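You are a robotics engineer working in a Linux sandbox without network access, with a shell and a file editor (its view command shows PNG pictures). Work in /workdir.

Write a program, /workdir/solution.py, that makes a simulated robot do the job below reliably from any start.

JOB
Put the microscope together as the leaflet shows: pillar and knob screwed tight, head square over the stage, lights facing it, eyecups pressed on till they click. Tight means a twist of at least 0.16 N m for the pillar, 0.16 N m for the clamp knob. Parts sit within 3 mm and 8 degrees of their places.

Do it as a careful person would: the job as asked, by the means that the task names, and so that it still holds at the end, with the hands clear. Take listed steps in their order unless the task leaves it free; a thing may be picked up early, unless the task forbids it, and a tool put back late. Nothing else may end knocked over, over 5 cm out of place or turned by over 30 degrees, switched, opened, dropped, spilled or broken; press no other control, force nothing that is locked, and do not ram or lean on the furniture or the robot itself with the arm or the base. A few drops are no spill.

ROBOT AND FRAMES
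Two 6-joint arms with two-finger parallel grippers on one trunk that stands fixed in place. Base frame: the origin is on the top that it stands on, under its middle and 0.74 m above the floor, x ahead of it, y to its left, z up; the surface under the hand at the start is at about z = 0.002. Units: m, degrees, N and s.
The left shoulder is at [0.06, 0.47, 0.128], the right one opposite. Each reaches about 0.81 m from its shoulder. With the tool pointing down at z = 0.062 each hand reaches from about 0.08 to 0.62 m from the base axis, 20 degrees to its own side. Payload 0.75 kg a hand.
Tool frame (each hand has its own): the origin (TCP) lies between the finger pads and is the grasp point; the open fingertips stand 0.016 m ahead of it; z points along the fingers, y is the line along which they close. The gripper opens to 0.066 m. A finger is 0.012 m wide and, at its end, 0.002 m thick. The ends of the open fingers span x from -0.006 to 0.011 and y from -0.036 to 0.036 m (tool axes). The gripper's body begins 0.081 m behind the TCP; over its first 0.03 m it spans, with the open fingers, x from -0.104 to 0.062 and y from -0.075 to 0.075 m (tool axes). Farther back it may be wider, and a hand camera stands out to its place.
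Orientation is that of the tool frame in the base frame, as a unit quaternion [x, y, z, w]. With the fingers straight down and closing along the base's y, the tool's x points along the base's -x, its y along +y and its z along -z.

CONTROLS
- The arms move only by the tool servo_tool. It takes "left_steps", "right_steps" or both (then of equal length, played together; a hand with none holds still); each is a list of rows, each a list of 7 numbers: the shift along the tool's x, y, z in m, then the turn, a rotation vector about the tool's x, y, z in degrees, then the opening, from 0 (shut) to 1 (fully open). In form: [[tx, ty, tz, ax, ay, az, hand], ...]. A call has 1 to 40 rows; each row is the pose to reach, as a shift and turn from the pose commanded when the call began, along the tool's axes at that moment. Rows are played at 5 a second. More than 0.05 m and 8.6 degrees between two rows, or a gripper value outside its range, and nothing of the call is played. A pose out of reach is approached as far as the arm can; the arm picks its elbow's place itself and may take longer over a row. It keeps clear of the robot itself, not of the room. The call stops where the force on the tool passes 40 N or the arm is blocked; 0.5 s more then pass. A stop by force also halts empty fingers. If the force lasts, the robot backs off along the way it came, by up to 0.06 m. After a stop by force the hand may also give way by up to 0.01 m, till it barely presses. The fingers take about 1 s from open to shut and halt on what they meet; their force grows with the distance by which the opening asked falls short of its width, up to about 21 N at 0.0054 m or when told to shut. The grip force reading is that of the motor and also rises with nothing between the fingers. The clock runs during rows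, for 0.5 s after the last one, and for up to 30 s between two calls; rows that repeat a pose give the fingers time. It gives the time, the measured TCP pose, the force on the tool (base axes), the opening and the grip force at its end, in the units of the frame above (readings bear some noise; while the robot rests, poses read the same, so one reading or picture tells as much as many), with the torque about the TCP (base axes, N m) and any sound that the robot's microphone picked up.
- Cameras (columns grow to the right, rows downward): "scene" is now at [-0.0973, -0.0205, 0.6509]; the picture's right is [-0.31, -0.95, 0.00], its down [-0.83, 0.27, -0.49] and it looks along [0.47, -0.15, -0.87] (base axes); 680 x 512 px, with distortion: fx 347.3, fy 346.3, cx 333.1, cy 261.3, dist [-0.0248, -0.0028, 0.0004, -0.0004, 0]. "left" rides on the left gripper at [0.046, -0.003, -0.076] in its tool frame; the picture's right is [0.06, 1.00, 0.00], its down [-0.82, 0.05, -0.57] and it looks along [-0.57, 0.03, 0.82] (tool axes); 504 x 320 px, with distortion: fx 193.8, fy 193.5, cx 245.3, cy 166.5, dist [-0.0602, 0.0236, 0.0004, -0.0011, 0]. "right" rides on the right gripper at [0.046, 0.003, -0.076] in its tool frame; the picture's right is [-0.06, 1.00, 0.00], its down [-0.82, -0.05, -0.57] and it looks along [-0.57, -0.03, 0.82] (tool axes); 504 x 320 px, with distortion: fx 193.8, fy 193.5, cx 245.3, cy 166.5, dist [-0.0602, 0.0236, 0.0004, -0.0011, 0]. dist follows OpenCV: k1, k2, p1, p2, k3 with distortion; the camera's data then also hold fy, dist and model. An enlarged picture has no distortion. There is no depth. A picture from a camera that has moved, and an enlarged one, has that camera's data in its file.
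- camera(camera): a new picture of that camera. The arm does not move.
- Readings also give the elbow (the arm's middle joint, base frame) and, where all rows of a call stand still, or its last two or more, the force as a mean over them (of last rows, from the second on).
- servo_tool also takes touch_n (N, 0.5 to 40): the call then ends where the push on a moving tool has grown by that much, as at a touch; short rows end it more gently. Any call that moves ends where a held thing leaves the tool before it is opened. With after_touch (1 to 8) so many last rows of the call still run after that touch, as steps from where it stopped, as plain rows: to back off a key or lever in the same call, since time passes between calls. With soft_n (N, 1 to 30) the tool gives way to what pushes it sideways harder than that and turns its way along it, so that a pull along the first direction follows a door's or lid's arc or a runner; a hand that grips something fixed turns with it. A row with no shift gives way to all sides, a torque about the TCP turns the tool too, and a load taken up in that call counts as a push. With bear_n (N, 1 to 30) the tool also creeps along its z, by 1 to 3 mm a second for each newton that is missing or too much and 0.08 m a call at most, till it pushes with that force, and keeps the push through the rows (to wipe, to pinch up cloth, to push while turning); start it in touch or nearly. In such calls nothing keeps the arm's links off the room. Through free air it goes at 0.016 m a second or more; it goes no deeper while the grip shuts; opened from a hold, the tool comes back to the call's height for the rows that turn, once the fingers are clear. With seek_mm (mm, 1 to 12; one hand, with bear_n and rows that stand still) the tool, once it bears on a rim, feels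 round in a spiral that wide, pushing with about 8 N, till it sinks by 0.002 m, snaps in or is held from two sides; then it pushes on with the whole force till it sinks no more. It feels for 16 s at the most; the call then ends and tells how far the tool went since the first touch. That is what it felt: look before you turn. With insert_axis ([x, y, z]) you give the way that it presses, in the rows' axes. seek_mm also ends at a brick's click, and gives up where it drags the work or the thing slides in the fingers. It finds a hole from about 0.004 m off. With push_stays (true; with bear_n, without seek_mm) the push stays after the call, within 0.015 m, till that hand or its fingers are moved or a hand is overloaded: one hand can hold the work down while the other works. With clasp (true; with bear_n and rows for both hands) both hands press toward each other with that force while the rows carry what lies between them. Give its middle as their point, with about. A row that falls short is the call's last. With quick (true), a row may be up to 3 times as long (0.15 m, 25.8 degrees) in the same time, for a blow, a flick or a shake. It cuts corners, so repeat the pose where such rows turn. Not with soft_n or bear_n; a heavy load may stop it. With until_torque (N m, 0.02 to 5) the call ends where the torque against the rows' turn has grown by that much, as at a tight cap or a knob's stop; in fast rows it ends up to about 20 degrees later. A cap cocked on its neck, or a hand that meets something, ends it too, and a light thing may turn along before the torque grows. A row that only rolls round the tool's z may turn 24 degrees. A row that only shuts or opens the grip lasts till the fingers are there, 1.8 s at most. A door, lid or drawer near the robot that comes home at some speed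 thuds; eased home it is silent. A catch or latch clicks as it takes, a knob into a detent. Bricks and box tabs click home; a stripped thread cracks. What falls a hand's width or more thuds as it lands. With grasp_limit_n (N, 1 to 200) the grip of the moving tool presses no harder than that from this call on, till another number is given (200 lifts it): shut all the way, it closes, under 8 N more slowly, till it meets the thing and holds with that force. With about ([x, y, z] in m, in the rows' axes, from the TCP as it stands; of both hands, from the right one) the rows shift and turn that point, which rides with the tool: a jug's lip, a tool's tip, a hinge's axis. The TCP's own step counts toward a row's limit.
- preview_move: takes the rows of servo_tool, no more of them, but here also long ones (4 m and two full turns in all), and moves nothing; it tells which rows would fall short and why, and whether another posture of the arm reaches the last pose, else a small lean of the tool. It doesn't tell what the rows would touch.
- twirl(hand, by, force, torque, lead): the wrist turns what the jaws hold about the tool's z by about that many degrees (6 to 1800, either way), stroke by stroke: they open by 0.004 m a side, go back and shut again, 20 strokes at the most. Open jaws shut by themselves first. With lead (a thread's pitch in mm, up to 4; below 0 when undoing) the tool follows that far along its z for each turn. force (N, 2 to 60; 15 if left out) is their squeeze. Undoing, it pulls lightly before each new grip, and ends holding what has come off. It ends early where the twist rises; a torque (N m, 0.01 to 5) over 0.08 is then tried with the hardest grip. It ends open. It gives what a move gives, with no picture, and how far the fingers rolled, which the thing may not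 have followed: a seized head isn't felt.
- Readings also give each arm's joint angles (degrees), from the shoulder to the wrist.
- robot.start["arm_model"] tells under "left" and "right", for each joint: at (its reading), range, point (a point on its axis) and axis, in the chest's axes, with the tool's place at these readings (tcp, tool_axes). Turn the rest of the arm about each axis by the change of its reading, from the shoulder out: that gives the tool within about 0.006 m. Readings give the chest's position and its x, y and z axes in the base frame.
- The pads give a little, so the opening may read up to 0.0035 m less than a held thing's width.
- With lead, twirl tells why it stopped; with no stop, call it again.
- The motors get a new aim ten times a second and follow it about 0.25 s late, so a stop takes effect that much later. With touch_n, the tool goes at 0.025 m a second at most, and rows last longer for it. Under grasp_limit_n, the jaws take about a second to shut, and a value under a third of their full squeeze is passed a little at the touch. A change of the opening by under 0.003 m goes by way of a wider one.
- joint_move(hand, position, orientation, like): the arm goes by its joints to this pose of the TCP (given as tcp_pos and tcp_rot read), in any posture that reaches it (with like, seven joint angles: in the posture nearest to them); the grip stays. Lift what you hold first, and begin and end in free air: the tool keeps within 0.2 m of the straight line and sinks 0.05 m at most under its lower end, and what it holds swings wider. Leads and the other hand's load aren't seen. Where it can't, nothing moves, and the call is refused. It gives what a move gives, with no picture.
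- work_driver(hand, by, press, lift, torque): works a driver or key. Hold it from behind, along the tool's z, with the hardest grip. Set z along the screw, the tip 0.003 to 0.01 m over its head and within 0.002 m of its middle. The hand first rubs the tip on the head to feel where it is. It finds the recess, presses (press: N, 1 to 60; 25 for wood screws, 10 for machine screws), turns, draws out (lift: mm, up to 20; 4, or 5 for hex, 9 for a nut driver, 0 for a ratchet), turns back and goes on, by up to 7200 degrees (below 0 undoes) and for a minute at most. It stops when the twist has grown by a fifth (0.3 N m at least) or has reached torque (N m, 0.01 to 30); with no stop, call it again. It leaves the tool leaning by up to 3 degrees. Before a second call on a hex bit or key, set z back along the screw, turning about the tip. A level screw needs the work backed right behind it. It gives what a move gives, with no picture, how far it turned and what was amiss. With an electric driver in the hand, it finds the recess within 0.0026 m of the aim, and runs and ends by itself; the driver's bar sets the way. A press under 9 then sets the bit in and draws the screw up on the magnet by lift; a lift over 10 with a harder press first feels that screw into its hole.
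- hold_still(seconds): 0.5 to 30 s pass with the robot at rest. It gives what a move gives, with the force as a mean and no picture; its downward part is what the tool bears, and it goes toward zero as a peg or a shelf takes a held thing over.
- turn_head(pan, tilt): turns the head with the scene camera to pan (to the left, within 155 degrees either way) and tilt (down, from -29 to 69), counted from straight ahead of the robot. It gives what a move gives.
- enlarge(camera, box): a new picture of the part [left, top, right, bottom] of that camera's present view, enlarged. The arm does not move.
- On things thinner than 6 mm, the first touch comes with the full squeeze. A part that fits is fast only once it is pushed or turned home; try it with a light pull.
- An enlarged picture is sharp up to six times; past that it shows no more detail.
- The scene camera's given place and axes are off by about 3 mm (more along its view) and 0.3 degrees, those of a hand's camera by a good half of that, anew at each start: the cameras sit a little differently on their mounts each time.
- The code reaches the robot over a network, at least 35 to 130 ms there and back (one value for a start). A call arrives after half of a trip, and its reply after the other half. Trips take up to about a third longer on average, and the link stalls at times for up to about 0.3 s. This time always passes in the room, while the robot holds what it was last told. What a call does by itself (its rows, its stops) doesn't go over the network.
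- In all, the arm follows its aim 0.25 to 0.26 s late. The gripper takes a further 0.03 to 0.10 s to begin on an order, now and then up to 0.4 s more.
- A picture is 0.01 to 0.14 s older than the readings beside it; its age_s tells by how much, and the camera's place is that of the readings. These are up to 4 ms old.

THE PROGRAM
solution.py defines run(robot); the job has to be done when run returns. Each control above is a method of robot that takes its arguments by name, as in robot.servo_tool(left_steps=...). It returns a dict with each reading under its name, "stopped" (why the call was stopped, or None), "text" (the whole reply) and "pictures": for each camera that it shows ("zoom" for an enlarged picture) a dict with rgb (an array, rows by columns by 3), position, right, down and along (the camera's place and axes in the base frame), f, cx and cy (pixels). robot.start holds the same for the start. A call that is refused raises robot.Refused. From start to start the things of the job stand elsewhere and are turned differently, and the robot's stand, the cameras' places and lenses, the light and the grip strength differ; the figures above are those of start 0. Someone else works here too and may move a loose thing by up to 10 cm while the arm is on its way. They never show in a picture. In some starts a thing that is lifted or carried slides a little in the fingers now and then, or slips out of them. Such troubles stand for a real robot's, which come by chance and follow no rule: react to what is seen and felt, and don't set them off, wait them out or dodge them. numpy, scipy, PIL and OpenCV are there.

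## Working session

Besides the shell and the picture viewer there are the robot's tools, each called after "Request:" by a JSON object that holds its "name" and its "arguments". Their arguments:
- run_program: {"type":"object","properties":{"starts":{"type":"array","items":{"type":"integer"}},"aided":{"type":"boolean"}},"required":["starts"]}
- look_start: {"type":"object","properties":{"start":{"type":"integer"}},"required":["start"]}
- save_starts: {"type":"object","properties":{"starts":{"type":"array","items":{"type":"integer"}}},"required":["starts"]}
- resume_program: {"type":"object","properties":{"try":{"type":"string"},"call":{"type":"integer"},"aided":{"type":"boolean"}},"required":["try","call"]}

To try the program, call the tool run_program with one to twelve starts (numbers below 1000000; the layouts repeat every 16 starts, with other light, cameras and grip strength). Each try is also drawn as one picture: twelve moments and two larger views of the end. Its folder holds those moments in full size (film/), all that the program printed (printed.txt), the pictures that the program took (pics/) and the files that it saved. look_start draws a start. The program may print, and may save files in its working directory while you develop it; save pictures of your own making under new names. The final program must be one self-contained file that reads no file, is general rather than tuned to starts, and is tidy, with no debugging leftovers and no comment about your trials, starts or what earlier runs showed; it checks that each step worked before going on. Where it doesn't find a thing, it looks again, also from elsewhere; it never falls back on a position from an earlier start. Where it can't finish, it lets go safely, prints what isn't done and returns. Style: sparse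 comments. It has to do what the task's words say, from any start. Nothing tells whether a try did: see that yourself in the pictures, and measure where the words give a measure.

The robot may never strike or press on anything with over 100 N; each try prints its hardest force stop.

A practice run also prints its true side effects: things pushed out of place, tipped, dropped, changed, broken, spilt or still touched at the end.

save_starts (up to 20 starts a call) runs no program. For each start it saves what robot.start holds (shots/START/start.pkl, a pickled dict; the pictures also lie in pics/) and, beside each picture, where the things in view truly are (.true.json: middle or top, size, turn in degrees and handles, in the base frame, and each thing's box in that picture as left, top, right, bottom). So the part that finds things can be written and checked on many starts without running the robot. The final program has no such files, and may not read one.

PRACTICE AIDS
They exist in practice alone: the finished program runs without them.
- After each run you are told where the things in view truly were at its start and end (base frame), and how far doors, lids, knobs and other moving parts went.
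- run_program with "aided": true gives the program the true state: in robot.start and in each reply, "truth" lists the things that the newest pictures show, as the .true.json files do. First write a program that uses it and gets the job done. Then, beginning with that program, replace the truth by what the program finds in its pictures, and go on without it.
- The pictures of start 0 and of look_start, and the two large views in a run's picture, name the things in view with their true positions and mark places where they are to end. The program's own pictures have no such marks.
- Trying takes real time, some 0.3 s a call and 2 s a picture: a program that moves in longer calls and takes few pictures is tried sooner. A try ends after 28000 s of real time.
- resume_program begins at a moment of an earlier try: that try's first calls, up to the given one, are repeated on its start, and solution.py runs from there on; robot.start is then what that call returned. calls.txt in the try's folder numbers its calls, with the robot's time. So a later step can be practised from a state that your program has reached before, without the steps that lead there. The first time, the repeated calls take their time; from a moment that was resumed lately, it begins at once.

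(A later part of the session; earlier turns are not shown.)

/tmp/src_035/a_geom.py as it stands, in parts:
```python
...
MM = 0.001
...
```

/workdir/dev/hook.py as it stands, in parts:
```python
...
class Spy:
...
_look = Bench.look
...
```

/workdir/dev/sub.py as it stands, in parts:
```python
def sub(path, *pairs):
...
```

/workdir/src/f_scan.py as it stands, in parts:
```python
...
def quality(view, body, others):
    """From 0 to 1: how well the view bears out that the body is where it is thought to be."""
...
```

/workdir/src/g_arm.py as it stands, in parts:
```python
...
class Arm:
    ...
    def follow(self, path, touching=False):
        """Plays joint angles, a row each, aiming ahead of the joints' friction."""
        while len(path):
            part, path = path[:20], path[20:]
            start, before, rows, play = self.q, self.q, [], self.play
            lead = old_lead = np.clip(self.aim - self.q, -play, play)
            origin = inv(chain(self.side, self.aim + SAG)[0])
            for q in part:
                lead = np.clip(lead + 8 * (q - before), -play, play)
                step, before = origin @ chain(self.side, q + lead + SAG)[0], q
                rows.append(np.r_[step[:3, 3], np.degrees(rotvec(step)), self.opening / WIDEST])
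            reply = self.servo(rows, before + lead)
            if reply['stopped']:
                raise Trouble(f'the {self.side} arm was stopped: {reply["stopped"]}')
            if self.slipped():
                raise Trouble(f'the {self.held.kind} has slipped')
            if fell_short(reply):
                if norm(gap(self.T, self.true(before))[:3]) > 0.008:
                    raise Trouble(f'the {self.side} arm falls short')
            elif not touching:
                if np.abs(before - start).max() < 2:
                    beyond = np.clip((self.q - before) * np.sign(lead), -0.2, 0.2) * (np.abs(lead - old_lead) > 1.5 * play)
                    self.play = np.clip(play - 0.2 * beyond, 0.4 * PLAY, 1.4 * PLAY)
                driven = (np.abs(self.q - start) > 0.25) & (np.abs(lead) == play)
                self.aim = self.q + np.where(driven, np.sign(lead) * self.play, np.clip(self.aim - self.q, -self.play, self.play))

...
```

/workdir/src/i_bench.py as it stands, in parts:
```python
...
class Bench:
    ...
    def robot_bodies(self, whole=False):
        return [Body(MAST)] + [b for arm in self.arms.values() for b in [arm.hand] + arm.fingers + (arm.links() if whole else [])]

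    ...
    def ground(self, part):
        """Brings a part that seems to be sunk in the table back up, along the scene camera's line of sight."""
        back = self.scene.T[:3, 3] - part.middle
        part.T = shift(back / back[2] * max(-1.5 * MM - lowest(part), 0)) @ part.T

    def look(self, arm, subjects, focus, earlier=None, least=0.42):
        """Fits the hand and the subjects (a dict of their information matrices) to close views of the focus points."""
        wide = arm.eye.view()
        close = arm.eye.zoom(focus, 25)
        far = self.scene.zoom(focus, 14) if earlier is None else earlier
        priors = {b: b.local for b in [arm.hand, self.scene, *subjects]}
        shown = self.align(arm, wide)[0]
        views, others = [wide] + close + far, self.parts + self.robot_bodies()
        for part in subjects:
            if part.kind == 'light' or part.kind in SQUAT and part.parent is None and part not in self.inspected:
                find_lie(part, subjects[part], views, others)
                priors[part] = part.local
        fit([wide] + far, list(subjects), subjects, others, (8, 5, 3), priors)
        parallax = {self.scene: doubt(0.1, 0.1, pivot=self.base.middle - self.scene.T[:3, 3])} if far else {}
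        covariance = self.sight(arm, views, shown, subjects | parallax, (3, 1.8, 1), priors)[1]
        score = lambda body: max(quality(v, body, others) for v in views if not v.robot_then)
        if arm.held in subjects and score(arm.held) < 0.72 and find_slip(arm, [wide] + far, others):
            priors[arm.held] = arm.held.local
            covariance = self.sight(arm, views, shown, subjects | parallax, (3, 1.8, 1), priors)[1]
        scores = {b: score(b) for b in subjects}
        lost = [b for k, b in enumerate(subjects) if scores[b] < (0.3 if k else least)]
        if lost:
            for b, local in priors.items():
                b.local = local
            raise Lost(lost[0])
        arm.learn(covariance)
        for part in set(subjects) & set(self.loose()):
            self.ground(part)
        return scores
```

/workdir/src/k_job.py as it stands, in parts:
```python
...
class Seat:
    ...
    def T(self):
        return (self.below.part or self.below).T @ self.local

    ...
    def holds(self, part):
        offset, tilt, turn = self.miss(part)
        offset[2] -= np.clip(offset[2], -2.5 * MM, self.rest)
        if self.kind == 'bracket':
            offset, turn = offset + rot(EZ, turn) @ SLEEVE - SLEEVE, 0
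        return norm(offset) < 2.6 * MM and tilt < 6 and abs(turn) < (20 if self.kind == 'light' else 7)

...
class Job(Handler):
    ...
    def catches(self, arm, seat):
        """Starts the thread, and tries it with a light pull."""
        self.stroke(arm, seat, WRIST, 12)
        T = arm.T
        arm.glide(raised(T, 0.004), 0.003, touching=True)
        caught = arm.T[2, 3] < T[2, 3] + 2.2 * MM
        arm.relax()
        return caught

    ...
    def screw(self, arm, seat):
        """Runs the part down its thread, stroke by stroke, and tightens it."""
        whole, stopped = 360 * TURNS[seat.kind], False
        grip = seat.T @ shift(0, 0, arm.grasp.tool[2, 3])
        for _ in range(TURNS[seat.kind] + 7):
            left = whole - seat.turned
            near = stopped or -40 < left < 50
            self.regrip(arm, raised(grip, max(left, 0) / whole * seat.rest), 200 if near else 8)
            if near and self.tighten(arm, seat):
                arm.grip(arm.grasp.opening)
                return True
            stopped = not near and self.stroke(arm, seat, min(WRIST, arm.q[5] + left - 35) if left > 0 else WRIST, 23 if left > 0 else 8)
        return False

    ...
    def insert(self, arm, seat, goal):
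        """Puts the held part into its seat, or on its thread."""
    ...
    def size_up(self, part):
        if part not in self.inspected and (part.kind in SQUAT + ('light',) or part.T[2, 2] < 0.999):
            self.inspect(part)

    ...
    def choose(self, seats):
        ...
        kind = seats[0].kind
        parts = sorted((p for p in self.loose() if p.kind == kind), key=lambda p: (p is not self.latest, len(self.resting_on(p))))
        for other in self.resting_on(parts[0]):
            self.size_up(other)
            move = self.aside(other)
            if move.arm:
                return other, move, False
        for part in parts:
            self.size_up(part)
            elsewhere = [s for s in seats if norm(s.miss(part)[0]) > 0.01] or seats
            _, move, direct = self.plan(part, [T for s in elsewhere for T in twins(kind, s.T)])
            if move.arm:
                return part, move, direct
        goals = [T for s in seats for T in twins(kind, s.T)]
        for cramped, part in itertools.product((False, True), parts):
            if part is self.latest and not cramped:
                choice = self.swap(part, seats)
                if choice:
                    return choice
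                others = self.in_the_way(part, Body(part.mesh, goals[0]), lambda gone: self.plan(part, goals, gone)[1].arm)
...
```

```bash
cd /workdir && cat src/h_plan.py; cat dev/off.py; cat dev/t_plan.py; cat dev/build.sh
```

```text
# ---------------------------------------------------------------- planning

TABLE, TIP, STEEPEST = 0.002, 16.0, 62
FINGER_DOTS = [np.vstack([p[p[:, 2] > -0.02], q[q[:, 2] <= -0.02]]) for p, q in ((m.skin, m.dots(6 * MM)) for m in FINGERS)]
PALM_DOTS = PALM.dots(11 * MM)
ROBOT_DOTS = np.vstack([MAST.dots(6 * MM)] + [FOOT.dots(6 * MM) + p * (1, 1, 0) for p in SHOULDER.values()])
KEPT_CLEAR = np.array([(2, s * 34, -11, 108) for s in (1, -1)] + [(-3, s * 32, -80, 136) for s in (1, -1)] + [(-96, 0, -105, 108)]) * MM
MAST_ZONES = [(vec(0.004, 0, 0), EZ, 0.042, 0.0415), (vec(0.004, 0, 0.1), unit(vec(-0.37, 0, 1)), 0.5, 0.072)]

# Where each part may be pinched: the point (mm), the width there, the way across, how far the tips may pass the point, and a cost.
PINCHES = {
    'plate': [((0, 0, 6), 59.6, EY, (3.0,), 0)],
    'light': [((0, 0, z), 15.6, EX, (7.0, 4.5, 2.5), cost) for z, cost in ((23, 0), (27, 0.15), (19, 0.3))]
    + [((0, 0, 45), 5.6, EX, (4.5, 2.5), 3), ((0, 0, 4), 9.5, EX, (4.5, 2.5), 3.5)],
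    'pillar': [((0, 0, 83), 30, EY, (13.0,), 0), ((0, 0, 62), 30, EY, (10.0, 7.0), 0.15)],
    'bracket': [((0, 74, 30), 31.6, EX, (10.0,), 0), ((0, 60, 22), 42.4, EZ, (10.0,), 3)]
    + [((x, 47.3, 23.6), 27.6, EY, (4.0,), 3) for x in (-25, 25)],
    'knob': [((0, 0, 17.5), 33.2, EY, (10.0,), 0), ((0, 0, 17.5), 33.2, EY, (4.0,), 3), ((0, 0, 6), 19.8, EY, (4.5,), 3)],
    'head': [((0, 0, 66), 55, EY, (6.5,), 0), ((0, 0, 30), 48.6, EX, (8.0,), 3), ((0, 0, 22), 48.6, EX, (8.0,), 4)]
    + [((x, 0, 93), 29.8, EX, (8.0,), 3) for x in (-TUBE, TUBE)],
    'eyepiece': [((0, 0, 27), 29.4, EY, (6.0,), 0), ((0, 0, 9), 22.7, EY, (5.0,), 3)],
    'eyecup': [((0, 0, 14), 38, EY, (8.0,), 0), ((0, 0, 5), 34, EY, (5.0,), 3)],
}
SCREWED = ('pillar', 'knob')
MAKESHIFT = 3


class Grasp:
    def __init__(self, mesh, point, width, closing, lean, depth, cost, play):
        self.point, self.closing, self.lean, self.depth, self.cost = vec(*point), closing, lean, depth, cost
        self.width, self.opening = width * MM, min(width * MM + play, WIDEST)
        self.tool = self.frame(closing)
        x, _, z = apply(inv(self.tool), mesh.points).T
        self.standoff = max(0.04, 0.03 - z[np.abs(x) < 0.022].min(initial=0))

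    def frame(self, closing):
        R = tool_axes(rot(closing, self.lean) @ (EX if abs(closing[2]) == 1 else -EZ), closing)
        return pose(R, (self.point - R @ (0.3, 0, TIP - self.depth)) * MM)

    def tool_at(self, part):
        """The tool's pose for the part as it now lies, with the fingertips clear of what it lies on."""
        closing = self.closing
        if part.kind in ROUND + ('light',) and abs(part.T[2, 2]) < 0.9:
            across = unit(np.cross(part.T[2, :3], EZ))
            closing = across * np.sign(across @ closing)
        T = part.T @ self.frame(closing)
        short = max(lowest(part), 0) + 1.5 * MM - apply(T, finger_dots(self.opening))[:, 2].min()
        return backed(T, max(short, 0) / -T[2, 2])


def grasps(part, cramped=False):
    """The ways to hold a part as it lies; the cramped ones open less and take it anywhere."""
    def closings(way):
        if part.kind == 'light':
            across = unit(np.cross(part.T[2, :3], EZ))
            return [across, -across] if part.T[2, 2] < 0.9 else [level(a) for a in range(0, 360, 45)]
        return [way] if part.kind in ROUND else [way, -way]

    options = [Grasp(part.mesh, point, width, closing, lean, depth, cost + 0.25 * k + 0.6 * (play < 0.016), play)
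               for point, width, way, depths, cost in PINCHES[part.kind] if cramped or cost < MAKESHIFT
               for k, depth in enumerate(depths) for closing in closings(way) for play in (0.016, 0.009)[:1 + cramped]
               for lean in np.arange(-180, 180, 15 if cramped else 7.5)]
    tree = cKDTree(part.mesh.skin)

    def fits(grasp):
        hand = np.vstack([finger_dots(grasp.width + extra) for extra in (0.005, 0.016)] + [PALM_DOTS])
        hand = np.vstack([apply(backed(grasp.tool, d), hand) for d in (0, 0.012, 0.024)])
        hand = hand[np.all((hand > tree.mins - 2 * MM) & (hand < tree.maxes + 2 * MM), 1)]
        return tree.query(hand, distance_upper_bound=2 * MM)[0].min(initial=1) > 1.6 * MM

    downs = [-T[2, :3] for T in twins(part.kind, part.T)[:2]]
    return [g for g in options if min(abs(g.lean) - 30, *(angle(g.tool[:3, 2], down) for down in downs)) < STEEPEST and fits(g)]


def finger_dots(width):
    return np.vstack([dots + sign * EY * width / 2 for dots, sign in zip(FINGER_DOTS, (1, -1))])


def twins(kind, T):
    """The poses in which a part looks just the same."""
    if kind not in ROUND:
        return [T, T @ pose(rot(EZ, 180))] if kind == 'head' else [T]
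    if abs(T[2, 2]) > 0.9:
        return [T @ pose(rot(EZ, a)) for a in range(0, 360, 15)]
    return [T @ pose(rot(EZ, heading(T[2, :3]) + a)) for a in (0, 180)]


def backed(T, distance):
    return T @ shift(0, 0, -distance)


def raised(T, height):
    return shift(0, 0, height) @ T


class Room:
    """Tells how far a hand and its load stay from everything else."""

    def __init__(self, bodies, walls, watcher, shunned=()):
        self.watcher, self.shunned = watcher, shunned
        dots = np.vstack([walls, ROBOT_DOTS] + [apply(b.T, b.mesh.skin) for b in bodies])
        self.tree, roof = cKDTree(dots, 32, balanced_tree=False), np.full((256, 256), -1.0)
        np.maximum.at(roof, self.cells(dots), dots[:, 2])
        self.roofs = {k: cv2.dilate(roof, np.ones((2 * k + 1,) * 2)) for k in (2, 3, 9, 16)}

    @staticmethod
    def cells(points):
        return tuple((points[:, :2].T * 100 + 128).astype(int))

    def free(self, points, cm=3):
        """The least distance from the points to anything, up to so many cm."""
        most = cm / 100
        points = points[points[:, 2] < self.roofs[cm][self.cells(points)] + most]
        for some in points[::12], points:
            most = self.tree.query(some, distance_upper_bound=most)[0].min(initial=most)
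        return most

    def around(self, arm, q, widths, floor=TABLE):
        """The clearance of the fingers, and of the rest of the arm."""
        T, places, _ = chain(arm.side, q + arm.error[:6])
        T = moved(T, arm.error[6:])
        fingers, palm = apply(T, np.vstack([finger_dots(w) for w in widths])), apply(T, PALM_DOTS)
        forearm = self.free(np.linspace(places[2], places[3], 10), 9) - 0.05
        return (self.free(fingers, 2) if fingers[:, 2].min() > floor + 1.4 * MM else 0.0,
                min(self.free(palm, 3) - 0.004, palm[:, 2].min() - TABLE, forearm))

    def clearance(self, arm, q):
        """The least clearance of the arm and of what it holds."""
        T, load = arm.true(q), [apply(arm.held.local, arm.held.mesh.skin[::3])] if arm.held else []
        points = apply(T, np.vstack(load + [[0, arm.width / 2, TIP * MM]]))
        return min(*self.around(arm, q, (max(arm.opening, arm.width),)), self.free(points), points[:, 2].min() - TABLE,
                   off_body(arm.side, T) + 0.006)


def off_body(side, T):
    """How far the gripper stays outside the zones that the robot keeps clear round the arm's foot and the mast."""
    p = KEPT_CLEAR[:, :3] @ np.swapaxes(T[..., :3, :3], -1, -2) + T[..., None, :3, 3]
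    gaps = [np.linalg.norm(np.maximum(np.abs(p - SHOULDER[side] * (1, 1, 0)) - (0.024, 0.022, 0.036), 0), axis=-1)]
    for foot, way, length, slack in MAST_ZONES:
        along = np.clip((p - foot) @ way, 0, length)
        gaps.append(np.linalg.norm(p - foot - along[..., None] * way, axis=-1) + slack)
    return np.min(np.min(gaps, 0) - KEPT_CLEAR[:, 3], -1)


def posture_costs(arm, grasp, poses):
    """How awkward it is for the arm to hold a part in these poses."""
    T = poses @ grasp.tool
    tilt = np.degrees(np.arccos(np.clip(-T[..., 2, 2], -1, 1)))
    if tilt.min() > STEEPEST:
        return tilt + np.inf
    stances = np.array([T, backed(T, grasp.standoff), raised(T, 0.045)])
    q, clear = arm.reach(stances, 6), off_body(arm.side, stances).min(0)
    cost = (tilt / 40) ** 2 + 0.3 * (q[0, ..., 3] / 90) ** 2 + 0.3 * (q[0, ..., 5] / 150) ** 4
    cost += 3 * ramp(q[..., 4].min(0), 35, 10) + 3 * ramp(q[..., 2].min(0), 40, 15) + 6 * ramp(clear, 0.025, -0.005) ** 2
    return np.where((tilt < STEEPEST) & (clear > -0.005) & (np.ptp(q, axis=0).max(-1) < 45), cost, np.inf)


class Site:
    """The poses that a part may have at one end of a move, and what it costs an arm to hold it there."""

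    def __init__(self, room, part, poses):
        self.room, self.poses = room, np.array(poses)
        self.floor, self.bounds, self.costs = max(lowest(Body(part.mesh, poses[0])), 0), {}, {}

    def postures(self, arm, grasp):
        if (arm, grasp) not in self.bounds:
            self.bounds[arm, grasp] = posture_costs(arm, grasp, self.poses)
        return self.bounds[arm, grasp]

    def crowding(self, arm, grasp, T):
        stances = [(T, (grasp.opening, (grasp.opening + grasp.width) / 2, grasp.width))]
        stances += [(way(T, d), (grasp.opening,)) for way, far in ((backed, grasp.standoff), (raised, 0.035)) for d in (0.015, far)]
        fingers = rest = np.inf
        for P, widths in stances:
            q = arm.joints(P)
            fingers, rest = np.minimum((fingers, rest), (0, 0) if q is None else self.room.around(arm, q, widths, self.floor))
            if fingers < 1.8 * MM or rest < 6 * MM:
                return np.inf
        sights = apply(T, np.array([[x, y, 0.012] for x in (-0.012, 0.012) for y in (-0.012, 0.012)]))
        hidden = np.mean(cast([Body(PALM, T)], self.room.watcher, unit(sights - self.room.watcher))[3] >= 0)
        failed = sum(norm(d[:3]) < 0.02 and norm(d[3:]) < 0.5 for d in (gap(T, P) for P in self.room.shunned))
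        return 3 * ramp(fingers, 8 * MM, 1 * MM) ** 2 + 3 * ramp(rest, 22 * MM, 5 * MM) ** 2 + 0.8 * hidden + 2.5 * failed

    def best(self, arm, grasp):
        """The least cost, and the part's pose for it."""
        if (arm, grasp) not in self.costs:
            bounds, best = self.postures(arm, grasp), (np.inf, None)
            for k in np.argsort(bounds):
                if bounds[k] >= best[0] - 0.1:
                    break
                best = min(best, (bounds[k] + self.crowding(arm, grasp, self.poses[k] @ grasp.tool), self.poses[k]), key=lambda b: b[0])
            self.costs[arm, grasp] = best
        return self.costs[arm, grasp]


class Anywhere:
    """The site of a part that is in the hand already, or that has no further goal."""

    def postures(self, arm, grasp):
        return np.zeros(1)

    def best(self, arm, grasp):
        return 0.0, None


class Move:
    def __init__(self, cost=np.inf, arm=None, grasp=None, start=None, end=None):
        self.cost, self.arm, self.grasp, self.start, self.end = cost, arm, grasp, start, end


def best_move(start, end, holds, limit=np.inf):
    """The cheapest of the holds (an arm and a grasp each) for taking a part from one site to the other."""
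    best = Move(limit)
    holds = [hold for hold in holds if start.postures(*hold).min() < limit]
    bounds = [hold[1].cost + start.postures(*hold).min() + end.postures(*hold).min() for hold in holds]
    for k in np.argsort(bounds):
        if bounds[k] >= best.cost - 0.1:
            break
        arm, grasp = holds[k]
        first, A = start.best(arm, grasp)
        if grasp.cost + first + end.postures(arm, grasp).min() < best.cost:
            second, B = end.best(arm, grasp)
            best = min(best, Move(grasp.cost + first + second, arm, grasp, A, B), key=lambda m: m.cost)
    return best if best.arm else Move()


def best_detour(room, part, start, end, stops, holds_in, holds_out, limit=30):
    """The cost of the cheapest way by one of the stops (a cost and its poses each), and the move to that stop."""
    if not stops:
        return np.inf, Move()
    poses = np.array([T for _, twin in stops for T in twin])
    firsts = np.cumsum([0] + [len(twin) for _, twin in stops[:-1]])
    bounds, usable = np.array([cost for cost, _ in stops]), []
    for site, holds in (start, holds_in), (end, holds_out):
        bound = np.full(len(stops), np.inf)
        usable.append([])
        for arm, grasp in sorted(holds, key=lambda hold: hold[1].cost + site.postures(*hold).min()):
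            if site.postures(arm, grasp).min() < limit:
                here = grasp.cost + np.minimum.reduceat(posture_costs(arm, grasp, poses), firsts)
                if np.any(here + site.postures(arm, grasp).min() < np.minimum(bound + 1, limit)) and site.best(arm, grasp)[0] < limit:
                    bound = np.minimum(bound, here + site.best(arm, grasp)[0])
                    usable[-1].append((arm, grasp))
        bounds = bounds + bound
    best = (limit, Move())
    for k in np.argsort(bounds)[:60]:
        if bounds[k] >= best[0] - 0.5:
            break
        stop, left = Site(room, part, stops[k][1]), best[0] - stops[k][0]
        onward = best_move(stop, end, usable[1], left).cost
        first = best_move(start, stop, usable[0], left - onward)
        if first.arm:
            best = (stops[k][0] + first.cost + onward, first)
    return best if best[1].arm else (np.inf, Move())


def lying_sides(part, up):
    """What may point up when the part is put on its side, the nearest to this direction first."""
    if part.kind != 'light':
        return sorted([EX, -EX], key=lambda side: angle(side, up))
    ups = [unit(up * (1, 1, 0) + 1e-9) * np.cos(a) + EZ * np.sin(a) for a in np.radians(np.arange(-25, 26))]
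    return [min(ups, key=lambda u: part.mesh.middle * EZ @ u - (part.mesh.points @ u).min())]


def escape(room, arm):
    """Joint stations that lead out of a tight spot, upward and toward an easy posture."""
    stations, chance = [arm.q], np.random.default_rng(0)
    merit = lambda q: room.clearance(arm, q) + 0.15 * min(arm.true(q)[2, 3], 0.3) - 0.0004 * norm(q[1:5] - (0, 90, 0, 80))
    for _ in range(20):
        steps = stations[-1] + chance.normal(size=(30, 6)) * (0.7, 0.7, 0.7, 1.5, 1.5, 1)
        stations.append(max(np.clip(steps, LIMITS[:, 0] + 2, LIMITS[:, 1] - 2), key=merit))
    return stations


def route(room, arm, T):
    """Joint stations from where the arm is to a pose, lifted as far as it takes to pass everything; None if there is no way."""
    end, best = arm.joints(T), (0.4, None)
    if end is None:
        raise Trouble(f'the {arm.side} arm does not reach')

    def above(P, height, drawn):
        Q = raised(P, max(height - P[2, 3], 0))
        inward = unit((SHOULDER[arm.side] - P[:3, 3]) * (1, 1, 0))
        for pull in np.arange(drawn, 0.2, 0.02):
            q = arm.joints(shift(inward * pull) @ Q)
            if q is not None and q[2] > 22 or pull == 0 and height <= P[2, 3]:
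                return q
        return None

    ends = [(arm.T, room.clearance(arm, arm.q)), (T, max(room.clearance(arm, end), 0))]
    heights = np.r_[0, np.arange(min(arm.T[2, 3], T[2, 3]) + 0.03, 0.45, 0.035)]
    for (first, last), height in itertools.product(((0, 0), (0.05, 0), (0, 0.05), (-0.04, -0.04)), heights):
        stations = [arm.q, above(arm.T, height, first), above(T, height, last), end]
        if any(q is None for q in stations) or max(np.abs(stations[k] - stations[k + 1]).max() for k in (0, 2)) > 100:
            continue
        share = 1.0
        for q in arm.paced(stations, 0.02):
            place = arm.true(q)[:3, 3]
            need = min([0.018] + [min(clear, 0.7 * clear) + 0.2 * norm(place - P[:3, 3]) for P, clear in ends])
            share = min(share, 1 + (room.clearance(arm, q) - need) / max(need, 0.002))
            if share < best[0]:
                break
        if share >= 1:
            return stations
        best = max(best, (share, stations), key=lambda b: b[0])
    return best[1]
import os; os.environ['OMP_NUM_THREADS']=os.environ['OPENBLAS_NUM_THREADS']='1'
exec(open('/workdir/dev/lib.py').read())
class Fake:
    def __init__(s,n): s.start=pickle.load(open(f'/workdir/shots/{n}/start.pkl','rb'))
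def offline(n):
    b=Job(Fake(n)); L=pickle.load(open(f'/workdir/dev/layout{n}.pkl','rb'))
    
    for k,T in L['parts']:
        p=next(p for p in b.missing if p.kind==k); p.T=T; b.missing.remove(p); b.parts.append(p)
    b.walls=L['walls']; b.spots=L['spots']; b.scene=Body(None,L['cam'])
    for arm in b.arms.values():
        T=pointing_down(arm.side,PARK[arm.side]); arm.note(T,arm.joints(T))
    def inspect(p):
        t=cKDTree(np.vstack([apply(o.T,o.mesh.skin) for o in b.parts if o.kind=='rack']))
        while lowest(p)<0 or (t.query(apply(p.T,p.mesh.skin))[0]<0.0012).sum()>6: p.T=shift(unit(b.scene.T[:3,3]-p.middle)*0.0005)@p.T
        b.inspected.append(p)
    b.inspect=inspect
    return b
ALL_MESHES = dict(MESHES, palm=PALM, f0=FINGERS[0], f1=FINGERS[1], link=LINK)
def load(path):
    class U(pickle.Unpickler):
        def persistent_load(self, p): return None if p[0] == 'robot' else ALL_MESHES[p[1]] if p[0] == 'mesh' else globals()[p[1]]
    return U(open(glob.glob('/workdir/runs/'+path)[0], 'rb')).load()
def S(x,y,z,yaw=0): return pose(rot(EZ,yaw),vec(x,y,z)*MM)
def pic(run,name):
    d=f'/workdir/runs/{run}/pics/{name}'; j=json.load(open(d+'.json')); j['rgb']=cv2.imread(d+'.png')[...,::-1].copy()
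    if 'f' not in j: j['f']=j['fx']
    return j
def names(run): return sorted(os.path.basename(f)[:-4] for f in glob.glob(f'/workdir/runs/{run}/pics/*.png'))
def chart_at(run,b,first):
    ns=names(run); k=[i for i,n in enumerate(ns) if int(n.split('_')[0])==first][0]
    return [view_of(pic(run,n),b.scene,b.scene.white) for n in ns[k:k+10]]
exec(open('/workdir/dev/off.py').read())
for n in eval(sys.argv[1]):
    b=offline(n); out=[]; t0=time.time()
    for k in range(19):
        b.take_stock()
        for s in b.seats: s.locked=bool(s.part)
        op=[seats for seats in b.steps if not all(s.fast for s in seats)]
        if not op: break
        t1=time.time(); seats=[s for s in op[0] if not s.part]
        try: p,m,d=b.choose(seats)
        except Trouble as e: out.append(f'FAIL {e} {time.time()-t1:.0f}s'); break
        if not d or m.cost>2.5: out.append(f"{p.kind}({p.middle[0]:.2f},{p.middle[1]:.2f}) {m.cost:.1f}{m.arm.side[0]}{m.grasp.lean:.0f}"+(f'[z{m.grasp.point[2]:.0f} o{(m.grasp.opening-m.grasp.width)*1000:.0f}]' if p.kind=='light' else '')+('' if d else f'>({m.end[0,3]:.2f},{m.end[1,3]:.2f})')+f' {time.time()-t1:.0f}s;')
        p.T=raised(m.end,-2*MM*d); b.latest=p
        if p.kind=='light' and not d and p.T[2,2]>.9: p.T=raised(p.T,-2*MM); out[-1]+='PERCH'
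        elif p.kind=='light' and not d:
            u=p.T[2,:3]
            if u[0]>-0.9:
                T=p.T@pose(rot(EZ,heading(u)-90*np.sign(u[1]))); p.T=resting('light',vec(-.07,np.sign(u[1]),.02),0,p.middle,TABLE); p.T=turned(p.T,EZ,heading(T[:3,2])-heading(p.T[:3,2]),p.middle)
    print(n,f'{k} moves {time.time()-t0:.0f}s',' '.join(out),flush=True)
#!/bin/sh
cd /workdir && cat src/*.py "$@" > solution.py && python -m py_compile solution.py
```

```bash
cd /workdir && cp -r src /tmp/src_036b && cat dev/sub.py | head -30; grep -n "scores\|= self.look\|orig" dev/hook.py | head -20; cat dev/hook.py | head -120
```

```text
def sub(path, *pairs):
    path='/workdir/'+path
    s=open(path).read()
    for a,b in zip(pairs[::2],pairs[1::2]):
        if isinstance(a,tuple): a=s[s.index(a[0]):s.index(a[1],s.index(a[0]))] if a[1] else s[s.index(a[0]):]
        assert a in s,(path,a)
        s=s.replace(a,b)
    open(path,'w').write(s)


# ---- development only
import pickle, os, time, glob, traceback
np.set_printoptions(precision=1, suppress=True, linewidth=200)
KIND={'microscope base':'base','gooseneck light':'light','stage plate':'plate','focus bracket':'bracket','microscope head':'head','eyepiece':'eyepiece','pillar':'pillar','clamp knob':'knob','eyecup':'eyecup'}
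LOG = open('log.txt', 'w')
def log(*a): print(f'[{Spy.n} {Spy.t:.0f}s]', *a, file=LOG, flush=True)
class Spy:
    n = 0; t = 0; truth = []; views = []
    def __init__(self, robot): self.r = robot; self.start = robot.start; self.Refused = robot.Refused
    def __getattr__(self, name):
        def call(**k):
            if Spy.n > 1700: raise RuntimeError('too many calls')
            try: r = getattr(self.r, name)(**k)
            except self.Refused as e:
                Spy.n += 1; log('REFUSED', name, e); raise
            Spy.n += 1; Spy.t = r.get('time_s', Spy.t)
            if r.get('truth') and k.get('camera') == 'scene':
                Spy.truth = r['truth']
            if name not in ('camera', 'enlarge', 'turn_head'):
                extra = {a: np.round(b, 2).tolist() if isinstance(b, list) else b for a, b in k.items() if not a.endswith('steps') and a not in ('grasp_limit_n', 'insert_axis')}
                s = 'left' if 'left_steps' in k or k.get('hand') == 'left' else 'right'
                keep = [l for l in r['text'].splitlines() if not l.startswith(('left_', 'right_', 'left joints', 'right joints', 'chest', 'head pan', 'truth', 'time_s'))]
                if extra or r.get('stopped') or keep:
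                    log('    >', name, extra, 'F', r.get(s + '_mean force', r[s + '_force']), 'Tq', r[s + '_torque'], 'w', r[s + '_grip_width'], '|', ' / '.join(keep)[:400])
            return r
        return call
def draw(view, bodies, others=(), k=1):
    im = (np.clip(view.rgb * 0.85, 0, 1) ** 0.7 * 255).astype(np.uint8)
    im = cv2.resize(im, None, fx=k, fy=k, interpolation=cv2.INTER_CUBIC)
    for b in bodies:
        o = Outline(view, b, list(bodies) + list(others), spacing=5, most=500)
        o.search(3)
        for p, t, fa in zip(o.at, o.match(1.2)[1], o.faint):
            cv2.circle(im, tuple(np.round(((p + .5) * k - .5) * 16).astype(int)), 12, ((0, 255, 255) if fa else (0, 255, 0)) if t > .25 else ((255, 0, 255) if fa else (255, 0, 0)), -1, cv2.LINE_AA, 4)
    return im
def strip(ims, name, h=320):
    ims = [cv2.resize(i, (i.shape[1] * h // i.shape[0], h), interpolation=cv2.INTER_AREA) for i in ims]
    cv2.imwrite(name, np.hstack(ims)[..., ::-1])
def pr(d): return f'{d[:3] * 1000} {np.degrees(d[3:])}'
def wrap_log(cls, name, after=None, before=None):
    f = getattr(cls, name)
    def g(self, *a, **k):
        t0 = time.process_time()
        if before: before(self, *a, **k)
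        r = f(self, *a, **k)
        if after:
            cpu = time.process_time() - t0
            log(name, after(self, r, *a), f'cpu {cpu:.0f}' * (cpu > 3))
        return r
    setattr(cls, name, g)
wrap_log(Bench, 'sight', before=lambda s, arm, views, *a: setattr(Spy, 'views', views))
_look = Bench.look
def look(self, arm, subjects, *a, **k):
    T0 = arm.T; L = {b: b.local for b in subjects}; q = None
    try:
        q = _look(self, arm, subjects, *a, **k)
        log('  look', arm.side[0], 'hand', pr(gap(T0, arm.T)), '|', ' | '.join(f'{b.kind} q={q[b]:.2f} {pr(gap(L[b], b.local))}' for b in subjects))
        return q
    finally:
        strip([draw(v, self.parts + arm.fingers, self.robot_bodies()) for v in Spy.views], f'look{Spy.n:04d}{"x" * (q is None)}.jpg')
Bench.look = look
_map_of = map_of
def map_of(*a):
    Spy.top = _map_of(*a); return Spy.top
def show_map(s, r, *a):
    strip([draw(Spy.top, s.parts, s.robot_bodies())], f'map{Spy.n:04d}.jpg', 800)
    return 'missing ' + str([p.kind for p in s.missing])
def mv(m): return f'{m.arm.side} lean {m.grasp.lean} depth {m.grasp.depth} open {m.grasp.opening*1000:.0f} ' + (f'q {m.arm.joints(m.start @ m.grasp.tool)}' if m.start is not None else '') + (f' -> {m.arm.joints(m.end @ m.grasp.tool)} end {m.end[:3,3]*1000}' if m.end is not None else '') if m.arm else 'none'
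def truth(bench, parts):
    if not Spy.truth: return
    bench.robot.camera(camera='scene')
    for p in parts:
        ts = [t for t in Spy.truth if KIND.get(t['name']) == p.kind]
        if ts:
            t = min(ts, key=lambda t: norm(vec(*t['centre']) - p.middle))
            log('      truth', p.kind, 'est-true', (p.middle - t['centre']) * 1000, 'true', t['centre'], 'yaw', t.get('yaw'), f'(est {heading(p.T[:3,0]):.1f})', 'tilt', t.get('tilt'), f'(est {angle(p.T[:3,2],EZ):.1f})', t.get('foot_top_z'))
for n in 'survey', 'review', 'search': wrap_log(Bench, n, show_map)
wrap_log(Bench, 'calibrate', lambda s, r, arm: f'{arm.side} {arm.error[:6]} {arm.error[6:9]*1000} eye {arm.eye.local[:3,3]*1000}')
wrap_log(Bench, 'inspect', lambda s, r, p: truth(s, [p]))
wrap_log(Handler, 'plan', lambda s, r, part, *a: f'{part.kind} at {part.middle*1000} cost {r[0]:.2f} direct {r[2]} ' + mv(r[1]))
wrap_log(Handler, 'aside', lambda s, r, part, *a: f'{part.kind} at {part.middle*1000} up {np.round(part.T[2,:3],2).tolist()} ' + mv(r) + (f' up {np.round(r.end[2,:3],2).tolist()}' if r.arm else ''))
wrap_log(Handler, 'pick', lambda s, r, part, m: f'{part.kind} width {m.arm.width*1000:.1f} of {m.grasp.width*1000:.1f}')
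wrap_log(Handler, 'lower', lambda s, r, *a: f'{r*1000:.1f}', before=lambda s, arm, *a, **k: (log('  before lower: in hand', arm.held.local[:3,3]*1000, np.degrees(np.arcsin(arm.held.local[:2,2]))), truth(s, [arm.held, s.base])))
wrap_log(Handler, 'set_down', lambda s, r, arm, T: truth(s, [s.latest]))
wrap_log(Job, 'catches', lambda s, r, *a: r)
wrap_log(Job, 'click', lambda s, r, *a: r)
wrap_log(Job, 'screw', lambda s, r, *a: r)
wrap_log(Job, 'fasten', lambda s, r, arm, seat: (truth(s, [seat.part, s.base]), seat.kind, seat.miss(seat.part)[0] * 1000, np.round(seat.miss(seat.part)[1:], 1), [(t.kind, t.miss(t.part, True)[0] * 1000, round(t.miss(t.part, True)[2], 1)) for t in s.seats if t.part and t.kind in ('head', 'bracket')])[1:])
wrap_log(Job, 'recover', before=lambda s, e: log('RECOVER', repr(e), ' < '.join(f'{f.name}:{f.lineno}' for f in traceback.extract_tb(e.__traceback__)[::-1] if f.name != 'g')) or save(s, 'recover'))
wrap_log(Job, 'fill', before=lambda s, seats: (log('==== STEP', seats[0].kind), save(s, 'step_' + seats[0].kind)))
wrap_log(Job, 'refasten', before=lambda s, seat: (log('==== REFASTEN', seat.kind), save(s, 'refasten_' + seat.kind)))
wrap_log(Job, 'tighten', lambda s, r, arm, seat: (r, seat.turned, np.round(arm.drags, 2).tolist(), yaws(s)), before=lambda s, arm, seat: log('tighten from', seat.turned, yaws(s)))
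wrap_log(Job, 'square', lambda s, r, arm, seat: (s.head.miss(s.head.part, True)[0] * 1000, s.head.miss(s.head.part, True)[2]))
wrap_log(Arm, 'twist', lambda s, r, d: f'{d} q5 {s.q[5]:.1f} -> {r:.2f}')
def yaws(b):
    if not Spy.truth: return ''
    b.robot.camera(camera='scene')
    return {t['name'].split()[-1]: t['yaw'] for t in Spy.truth if t['name'] in ('clamp knob', 'focus bracket', 'pillar', 'microscope base')}
wrap_log(Handler, 'drag', lambda s, r, part: part.middle * 1000, before=lambda s, part: log('DRAG', part.middle * 1000))
_find_slip = find_slip
def find_slip(arm, *a):
    L = arm.held.local; r = _find_slip(arm, *a); log('  find_slip', arm.held.kind, r, pr(gap(L, arm.held.local))); return r
wrap_log(Arm, 'roll', lambda s, r, *a: f'{r} q5 {s.q[5]:.0f} T {s.T[:3,3]*1000} tq {s.torque[2]} F {s.force} w {s.width*1000:.1f}')
_find_lie = find_lie
def find_lie(part, *a):
    T = part.T; _find_lie(part, *a); turn = np.degrees(norm(gap(T, part.T)[3:])) if part.kind == 'light' else angle(T[:3, 2], part.T[:3, 2])
    if abs(turn) > 15: log('  find_lie turned', part.kind, round(turn), 'up', np.round(part.T[2, :3], 2).tolist(), 'lowest', round(lowest(part) * 1000, 1))
_escape = escape
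def escape(room, arm):
    r = _escape(room, arm); log('ESCAPE', arm.q, '->', r[-1], room.clearance(arm, arm.q), room.clearance(arm, r[-1])); return r
Misjudged.__init__ = lambda s: log('MISJUDGED')
_glide = Arm.glide
def glide(self, T, *a, **k):
    d0 = gap(self.T, T); _glide(self, T, *a, **k); log('      glide', pr(d0), '->', pr(gap(self.T, T)), 'F', self.force)
Arm.glide = glide
ALL_MESHES = dict(MESHES, palm=PALM, f0=FINGERS[0], f1=FINGERS[1], link=LINK)
def save(bench, name):
    class P(pickle.Pickler):
```

```bash
cd /workdir && cat src/f_scan.py
```

```text
# ---------------------------------------------------------------- finding parts

MAP_SCALE = 1100
DOWN = np.column_stack([-EY, -EX, -EZ])


def map_of(views, area, walls):
    """The views of one camera, joined as if it had looked straight down at the area (x0, x1, y0, y1)."""
    x0, x1, y0, y1 = area
    eye = views[0].eye
    size = int((y1 - y0) * MAP_SCALE), int((x1 - x0) * MAP_SCALE)
    top = View(np.zeros((size[1], size[0], 3), np.float32), eye[2] * MAP_SCALE,
               vec(y1 - eye[1], x1 - eye[0]) * MAP_SCALE, Body(local=pose(DOWN, eye)))
    top.seen = np.zeros(size[::-1], bool)
    for view in views:
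        H = view.K @ view.camera.T[:3, :3].T @ DOWN @ np.linalg.inv(top.K)
        rgb, seen = (cv2.warpPerspective(a, H, size, flags=cv2.INTER_LINEAR | cv2.WARP_INVERSE_MAP)
                     for a in (view.rgb, np.ones(view.rgb.shape[:2], np.float32)))
        seen = seen > 0.999
        top.rgb[seen] = rgb[seen]
        top.seen |= seen
    at, hidden = top.project(walls[walls[:, 2] < 0.7 * eye[2]]), np.zeros(size[::-1], np.uint8)
    hidden[tuple(at[top.shows(at)].astype(int).T[::-1])] = 1
    top.table = top.seen & (cv2.morphologyEx(hidden, cv2.MORPH_CLOSE, np.ones((25, 25))) == 0)
    return top


def edge_maps(top):
    """For each material and each of 16 directions, how well an edge of it shows near each pixel."""
    gx, gy = (cv2.Sobel(top.rgb, -1, *d) / 4 for d in ((1, 0), (0, 1)))
    xx, yy, xy = (np.sum(a * b, 2) for a, b in ((gx, gx), (gy, gy), (gx, gy)))
    slope = np.sqrt((xx + yy + np.hypot(xx - yy, 2 * xy)) / 2) * cv2.erode(top.seen.astype(np.uint8), np.ones((7, 7)))
    v, u = np.nonzero(slope > 0.04)
    turn = np.arctan2(2 * xy[v, u], (xx - yy)[v, u]) / 2
    at, normal = np.column_stack([u, v]), np.column_stack([np.cos(turn), np.sin(turn)])
    pick = lambda a, k: a[tuple(np.clip(np.round(at + k * normal), 0, top.size - 1).astype(int).T[::-1])]
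    ridge = slope[v, u] >= np.maximum(pick(slope, 1), pick(slope, -1))
    sides = pick(top.rgb, -2.3)[ridge], pick(top.rgb, 2.3)[ridge]
    v, u, turn = v[ridge], u[ridge], turn[ridge] * 8 / np.pi
    maps = np.zeros((ROBOT, 16) + slope.shape, np.uint8)
    for material in range(ROBOT):
        for flip in (0, 1):
            weight = edge_weight(sides[flip], sides[1 - flip], slope[v, u], np.full(len(v), material), np.full(len(v), NOTHING))
            for k in (-1, 0, 1):
                way = np.round(turn).astype(int) + k
                maps[material, (way + 8 * flip) % 16, v, u] = 255 * weight * ramp(np.abs(way - turn), 1.6, 0.7)
        for layer in maps[material]:
            layer[:] = np.maximum(cv2.dilate(layer, np.ones((3, 3))), cv2.dilate(layer, np.ones((7, 7))) // 4 * 3)
    return maps


def scan(top, maps, kind, ups, area, floor):
    """The likeliest poses of a part in the area, from laying its outline over the edge maps."""
    mesh, eye = MESHES[kind], top.eye
    step = 0.003 if mesh.radius < 0.05 else 0.004
    x, y = np.meshgrid(np.arange(area[0], area[1], step), np.arange(area[2], area[3], step))
    u, v = np.clip(top.project(np.column_stack([x.ravel(), y.ravel(), 0 * x.ravel()])), 0, top.size - 1).astype(int).T
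    spots = ((eye[1] - y) + 1j * (eye[0] - x)).ravel().astype(np.complex64)[top.table[v, u]]
    probe = View(np.empty((4000, 4000, 0)), top.f, vec(2000, 2000), top.camera)
    height, width = maps.shape[2:]
    band = np.round(np.abs(spots) / (0.25 * eye[2]) - 0.5)
    found = []
    for up in ups:
        still = kind in ROUND and abs(up[2]) == 1
        yaws = [0] if still else np.linspace(0, 360, int(np.clip(900 * mesh.radius, 24, 80)), endpoint=False)
        for b in np.unique(band):
            radius, here = (b + 0.5) * 0.25 * eye[2], spots[band == b]
            far, outward = np.abs(here), here / (np.abs(here) + 1e-9)
            turn = np.angle(here) * 8 / np.pi
            for yaw in yaws:
                body = Body(mesh, resting(kind, up, yaw, eye[:2] - (0, radius), floor))
                o = Outline(probe, body, spacing=3, most=120)
                k = np.flatnonzero(~o.faint)
                k = k[np.argsort(np.arange(len(k)) * 0.618 % 1)]
                points = apply(body.T, o.local[k]) - eye
                offset = (-points[:, 1] - radius - 1j * points[:, 0]).astype(np.complex64)
                gain = (-top.f / points[:, 2]).astype(np.float32)
                way = np.arctan2(o.normal[k, 1], o.normal[k, 0]) * 8 / np.pi + 8 * (o.sides[0, k] > o.sides[1, k]) + 32.5
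                material = o.sides[:, k].min(0)
                alive, total = np.arange(len(here)), np.zeros(len(here))
                for part, need in ((slice(0, 5), 0.25), (slice(5, 16), 0.35), (slice(16, None), 0.4)):
                    p = (far[alive, None] + offset[part]) * gain[part] * outward[alive, None]
                    u = np.clip(p.real + top.centre[0] + 0.5, 0, width - 1).astype(int)
                    v = np.clip(p.imag + top.centre[1] + 0.5, 0, height - 1).astype(int)
                    total[alive] += maps[material[part], (turn[alive, None] + way[part]).astype(int) & 15, v, u].sum(1)
                    alive = alive[total[alive] > need * 255 * min(part.stop or len(k), len(k))]
                for i in alive[np.argsort(-total[alive])[:40]]:
                    found.append((total[i] / 255 / len(k), up, yaw - turn[i] * 22.5, eye[:2] - (here[i].imag, here[i].real)))
    poses = []
    for _, up, yaw, at in sorted(found, key=lambda f: -f[0])[:1500]:
        T = resting(kind, up, yaw, at, floor)
        if all(apart(kind, T, other) > 0.012 for other in poses):
            poses.append(T)
            if len(poses) == (24 if kind == 'light' else 8):
                break
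    return poses


def apart(kind, A, B):
    """How far the farthest point of a part moves from one pose to the other."""
    points = MESHES[kind].points[::7]
    if kind in ROUND:
        points = points * EZ
    return float(np.linalg.norm(apply(A, points) - apply(B, points), axis=1).max())


def colour_share(view, body, others):
    """How much of the body's visible surface has its proper colour, and how much of it is in view."""
    points = apply(body.T, body.mesh.skin[::max(1, len(body.mesh.skin) // 300)])
    at = view.project(points)
    rays = view.rays(at)
    _, colour, _, who = cast(view.scene(body, others), view.eye, rays)
    mine = (who == 0) & view.shows(at)
    if not mine.any():
        return 0.0, 0.0
    return float(likeness(view.sample(at[None, mine])[0])[np.arange(mine.sum()), colour[mine]].mean()), float(mine.mean())


def quality(view, body, others):
    """From 0 to 1: how well the view bears out that the body is where it is thought to be."""
    o = Outline(view, body, others, spacing=4)
    if len(o.at) < 12:
        return 0.0
    width = max(1.2, 0.4 * view.scale(body.middle) * MM)
    o.search(3 * width)
    found = ramp(o.match(width)[1] / np.where(o.faint, 0.4, 1), 0.1, 0.7)
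    weight = np.where(o.faint, 0.3, 1)
    colours, visible = colour_share(view, body, others)
    return float(found @ weight / (weight.sum() + 2) * ramp(colours, 0.3, 0.85) * ramp(visible, -0.5, 0.6))


def lying_doubt(body):
    """What is known of a part's pose from its lying on the table, or on something low."""
    if abs(body.T[2, 2]) < 0.97:
        along = unit(body.T[:3, 2] * (1, 1, 0) + 1e-6)
        return doubt((6, 6, 2), (25, 6, 20), np.column_stack([along, np.cross(EZ, along), EZ]))
    return doubt((6, 6, 0.7), (1.5, 1.5, 0.3) if body.kind in ROUND else (0.3, 0.3, 20))


def detect(top, wanted, known, offers, refuted):
    """Bodies for the wanted kinds, the plainest ones first; an offer is a kind, a pose, and how much it is favoured."""
    wanted, rivals, bodies = list(wanted), [], []
    for kind, T, favour in offers:
        body = Body(MESHES[kind], T, kind=kind)
        fit([top], [body], {body: lying_doubt(body)}, known, (4, 2.5, 1.5), most=150)
        body.favour, body.blame = favour, 0.2 * min(2, sum(b.kind == kind and apart(kind, b.T, body.T) < 0.012 for b in refuted))
        rivals.append(body)
    while rivals:
        others = known + bodies
        scores = {b: quality(top, b, others) - b.blame for b in rivals}
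        best = max(rivals, key=lambda b: scores[b] * (1 + 2 * b.mesh.radius + b.favour))
        if scores[best] < 0.45:
            break
        if not any(overlap(top, best, b) for b in others if b.kind == best.kind or best.favour <= 0):
            bodies.append(best)
            wanted.remove(best.kind)
        rivals = [b for b in rivals if b.kind in wanted and b is not best and scores[b] > 0.3]
    return bodies


def grounded(kind, T, base):
    """Whether a part in this pose rests beside the base or on it, and not in it or in the air."""
    x, y, z = np.abs(apply(inv(base.T) @ T, MESHES[kind].skin)).T
    over = (x < 0.058) & (y < 0.081)
    return z[over].min(initial=1) > 0.011 and (z.min() < 0.011 or over.mean() > 0.2)


def overlap(view, a, b):
    """Whether two bodies claim the same room or, if they are alike, the same piece of the view."""
    a, b = sorted((a, b), key=lambda body: body.mesh.radius)
    if norm(a.middle - b.middle) > a.mesh.radius + b.mesh.radius or {a.kind, b.kind} in [{'light', kind} for kind in FLAT]:
        return False
    mine, its = (apply(body.T, body.mesh.skin) for body in (a, b))
    if a.kind == b.kind and np.mean(cKDTree(view.project(its)).query(view.project(mine))[0] < 2) > 0.6:
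        return True
    return np.mean(cKDTree(its).query(mine)[0] < 0.004) > (0.3 if a.kind != 'light' or b.kind == 'light' else 0.5)


def find_lie(part, known, views, others):
    """Tries the poses that look much like the part's own: a light's head turned aside, a squat part tipped over."""
    if part.kind == 'light':
        poses = [part.T @ pose(rot(EZ, turn)) for turn in (45, -45, 90, -90, 135, -135, 180)]
    else:
        poses = [resting(part.kind, up, yaw, part.middle, lowest(part))
                 for up in [EZ] + FALLEN[part.kind] for yaw in range(0, 360, 360 if abs(up[2]) == 1 else 45)]
    best = (-1.0, None)
    for k, T in enumerate([part.T] + poses):
        part.T = T
        fit(views, [part], {part: known if part.kind == 'light' else lying_doubt(part)}, others, (8, 5, 3, 1.5), most=100)
        scores = sorted(quality(view, part, others) for view in views)[-2:]
        best = max(best, (np.mean(scores) + 0.04 * (k == 0) + 20 * min(lowest(part) + 0.002, 0), part.local), key=lambda b: b[0])
        if best[0] > 0.9 and part.kind == 'light':
            break
    part.local = best[1]


def lowest(body):
    return apply(body.T, body.mesh.points)[:, 2].min()
```

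```bash
cd /workdir && cat > /tmp/e1.py <<'EOF'
import sys; sys.path.insert(0,'/workdir/dev')
from sub import sub
sub('src/i_bench.py',
"""        scores = {b: score(b) for b in subjects}
        lost = [b for k, b in enumerate(subjects) if scores[b] < (0.3 if k else least)]
""",
"""        lost = [b for b, need in zip(subjects, (least, 0.3)) if score(b) < need]
""",
"""            self.ground(part)
        return scores
""",
"""            self.ground(part)
""")
sub('src/k_job.py',
"caught = arm.T[2, 3] < T[2, 3] + 2.2 * MM", "caught = arm.T[2, 3] < T[2, 3] + 3.3 * MM",
"23 if left > 0 else 8)", "23 if left > 0 else 9)",
"np.clip(offset[2], -2.5 * MM, self.rest)", "np.clip(offset[2], -4 * MM, self.rest)",
"""            self.size_up(part)
            elsewhere""",
"""            self.size_up(part)
            if any(s.holds(part) for s in seats):
                raise Misjudged
            elsewhere""")
sub('src/g_arm.py',
"""        while len(path):
            part, path = path[:20], path[20:]
""",
"""        for first in range(0, len(path), 20):
            part = np.vstack([(self.q + path[first]) / 2] * (first > 0) + list(path[first:first + 20]))
""")
sub('dev/hook.py',
"""    T0 = arm.T; L = {b: b.local for b in subjects}; q = None
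    try:
        q = _look(self, arm, subjects, *a, **k)
""",
"""    T0 = arm.T; L = {b: b.local for b in subjects}; q = None
    try:
        _look(self, arm, subjects, *a, **k)
        q = {b: max(quality(v, b, self.parts + self.robot_bodies()) for v in Spy.views if not v.robot_then) for b in subjects}
""")
EOF
python /tmp/e1.py && dev/build.sh dev/hook.py && cat dev/lib.py && ls dev/layout*.pkl | wc -l
```

```text
import sys, pickle, json, glob, os, time
sys.path.insert(0, '/workdir/dev')
from sheet import sheet
for f in sorted(glob.glob('/workdir/src/*.py')):
    exec(compile(open(f).read(),f,'exec'))
np.set_printoptions(precision=2, suppress=True, linewidth=170)
def draw(view, bodies, others=(), crop=None, k=2, gamma=0.7):
    im = (np.clip(view.rgb * 0.85, 0, 1) ** gamma * 255).astype(np.uint8)
    im = cv2.resize(im, None, fx=k, fy=k, interpolation=cv2.INTER_CUBIC)
    for b in bodies:
        o = Outline(view, b, list(bodies) + list(others), spacing=4, most=1500)
        o.search(3)
        for p, t, fa in zip(o.at, o.match(1.2)[1], o.faint):
            cv2.circle(im, tuple(np.round(((p + .5) * k - .5) * 16).astype(int)), 14, ((0, 255, 255) if fa else (0, 255, 0)) if t > .25 else ((255, 0, 255) if fa else (255, 0, 0)), -1, cv2.LINE_AA, 4)
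    if crop is not None:
        p = view.project(apply(crop.T, crop.mesh.points)) * k
        lo = np.maximum(p.min(0) - 15 * k, 0).astype(int); hi = np.maximum(p.max(0) + 15 * k, lo + 5).astype(int)
        c = im[lo[1]:hi[1], lo[0]:hi[0]]
        im = c if c.size else im
    return im
KIND={'microscope base':'base','gooseneck light':'light','stage plate':'plate','focus bracket':'bracket','microscope head':'head','eyepiece':'eyepiece','pillar':'pillar','clamp knob':'knob','eyecup':'eyecup'}
def scatter(x,y,k=None,size=300,title=''):
    im=np.full((size,size,3),255,np.uint8); x=np.array(x,float); y=np.array(y,float)
    u=10+(x-x.min())/(np.ptp(x)+1e-9)*(size-20); v=size-10-(y-y.min())/(np.ptp(y)+1e-9)*(size-40)
    C=[(200,0,0),(0,160,0),(0,0,220),(0,160,200),(160,0,160),(0,0,0)]
    for i in range(len(x)): cv2.circle(im,(int(u[i]),int(v[i])),2,C[int(k[i])%6 if k is not None else 0],-1)
    cv2.putText(im,f'{title} x[{x.min():.2f},{x.max():.2f}] y[{y.min():.2f},{y.max():.2f}]',(3,14),0,.42,(0,0,0),1); cv2.rectangle(im,(0,0),(size-1,size-1),(99,99,99))
    return im
15
```

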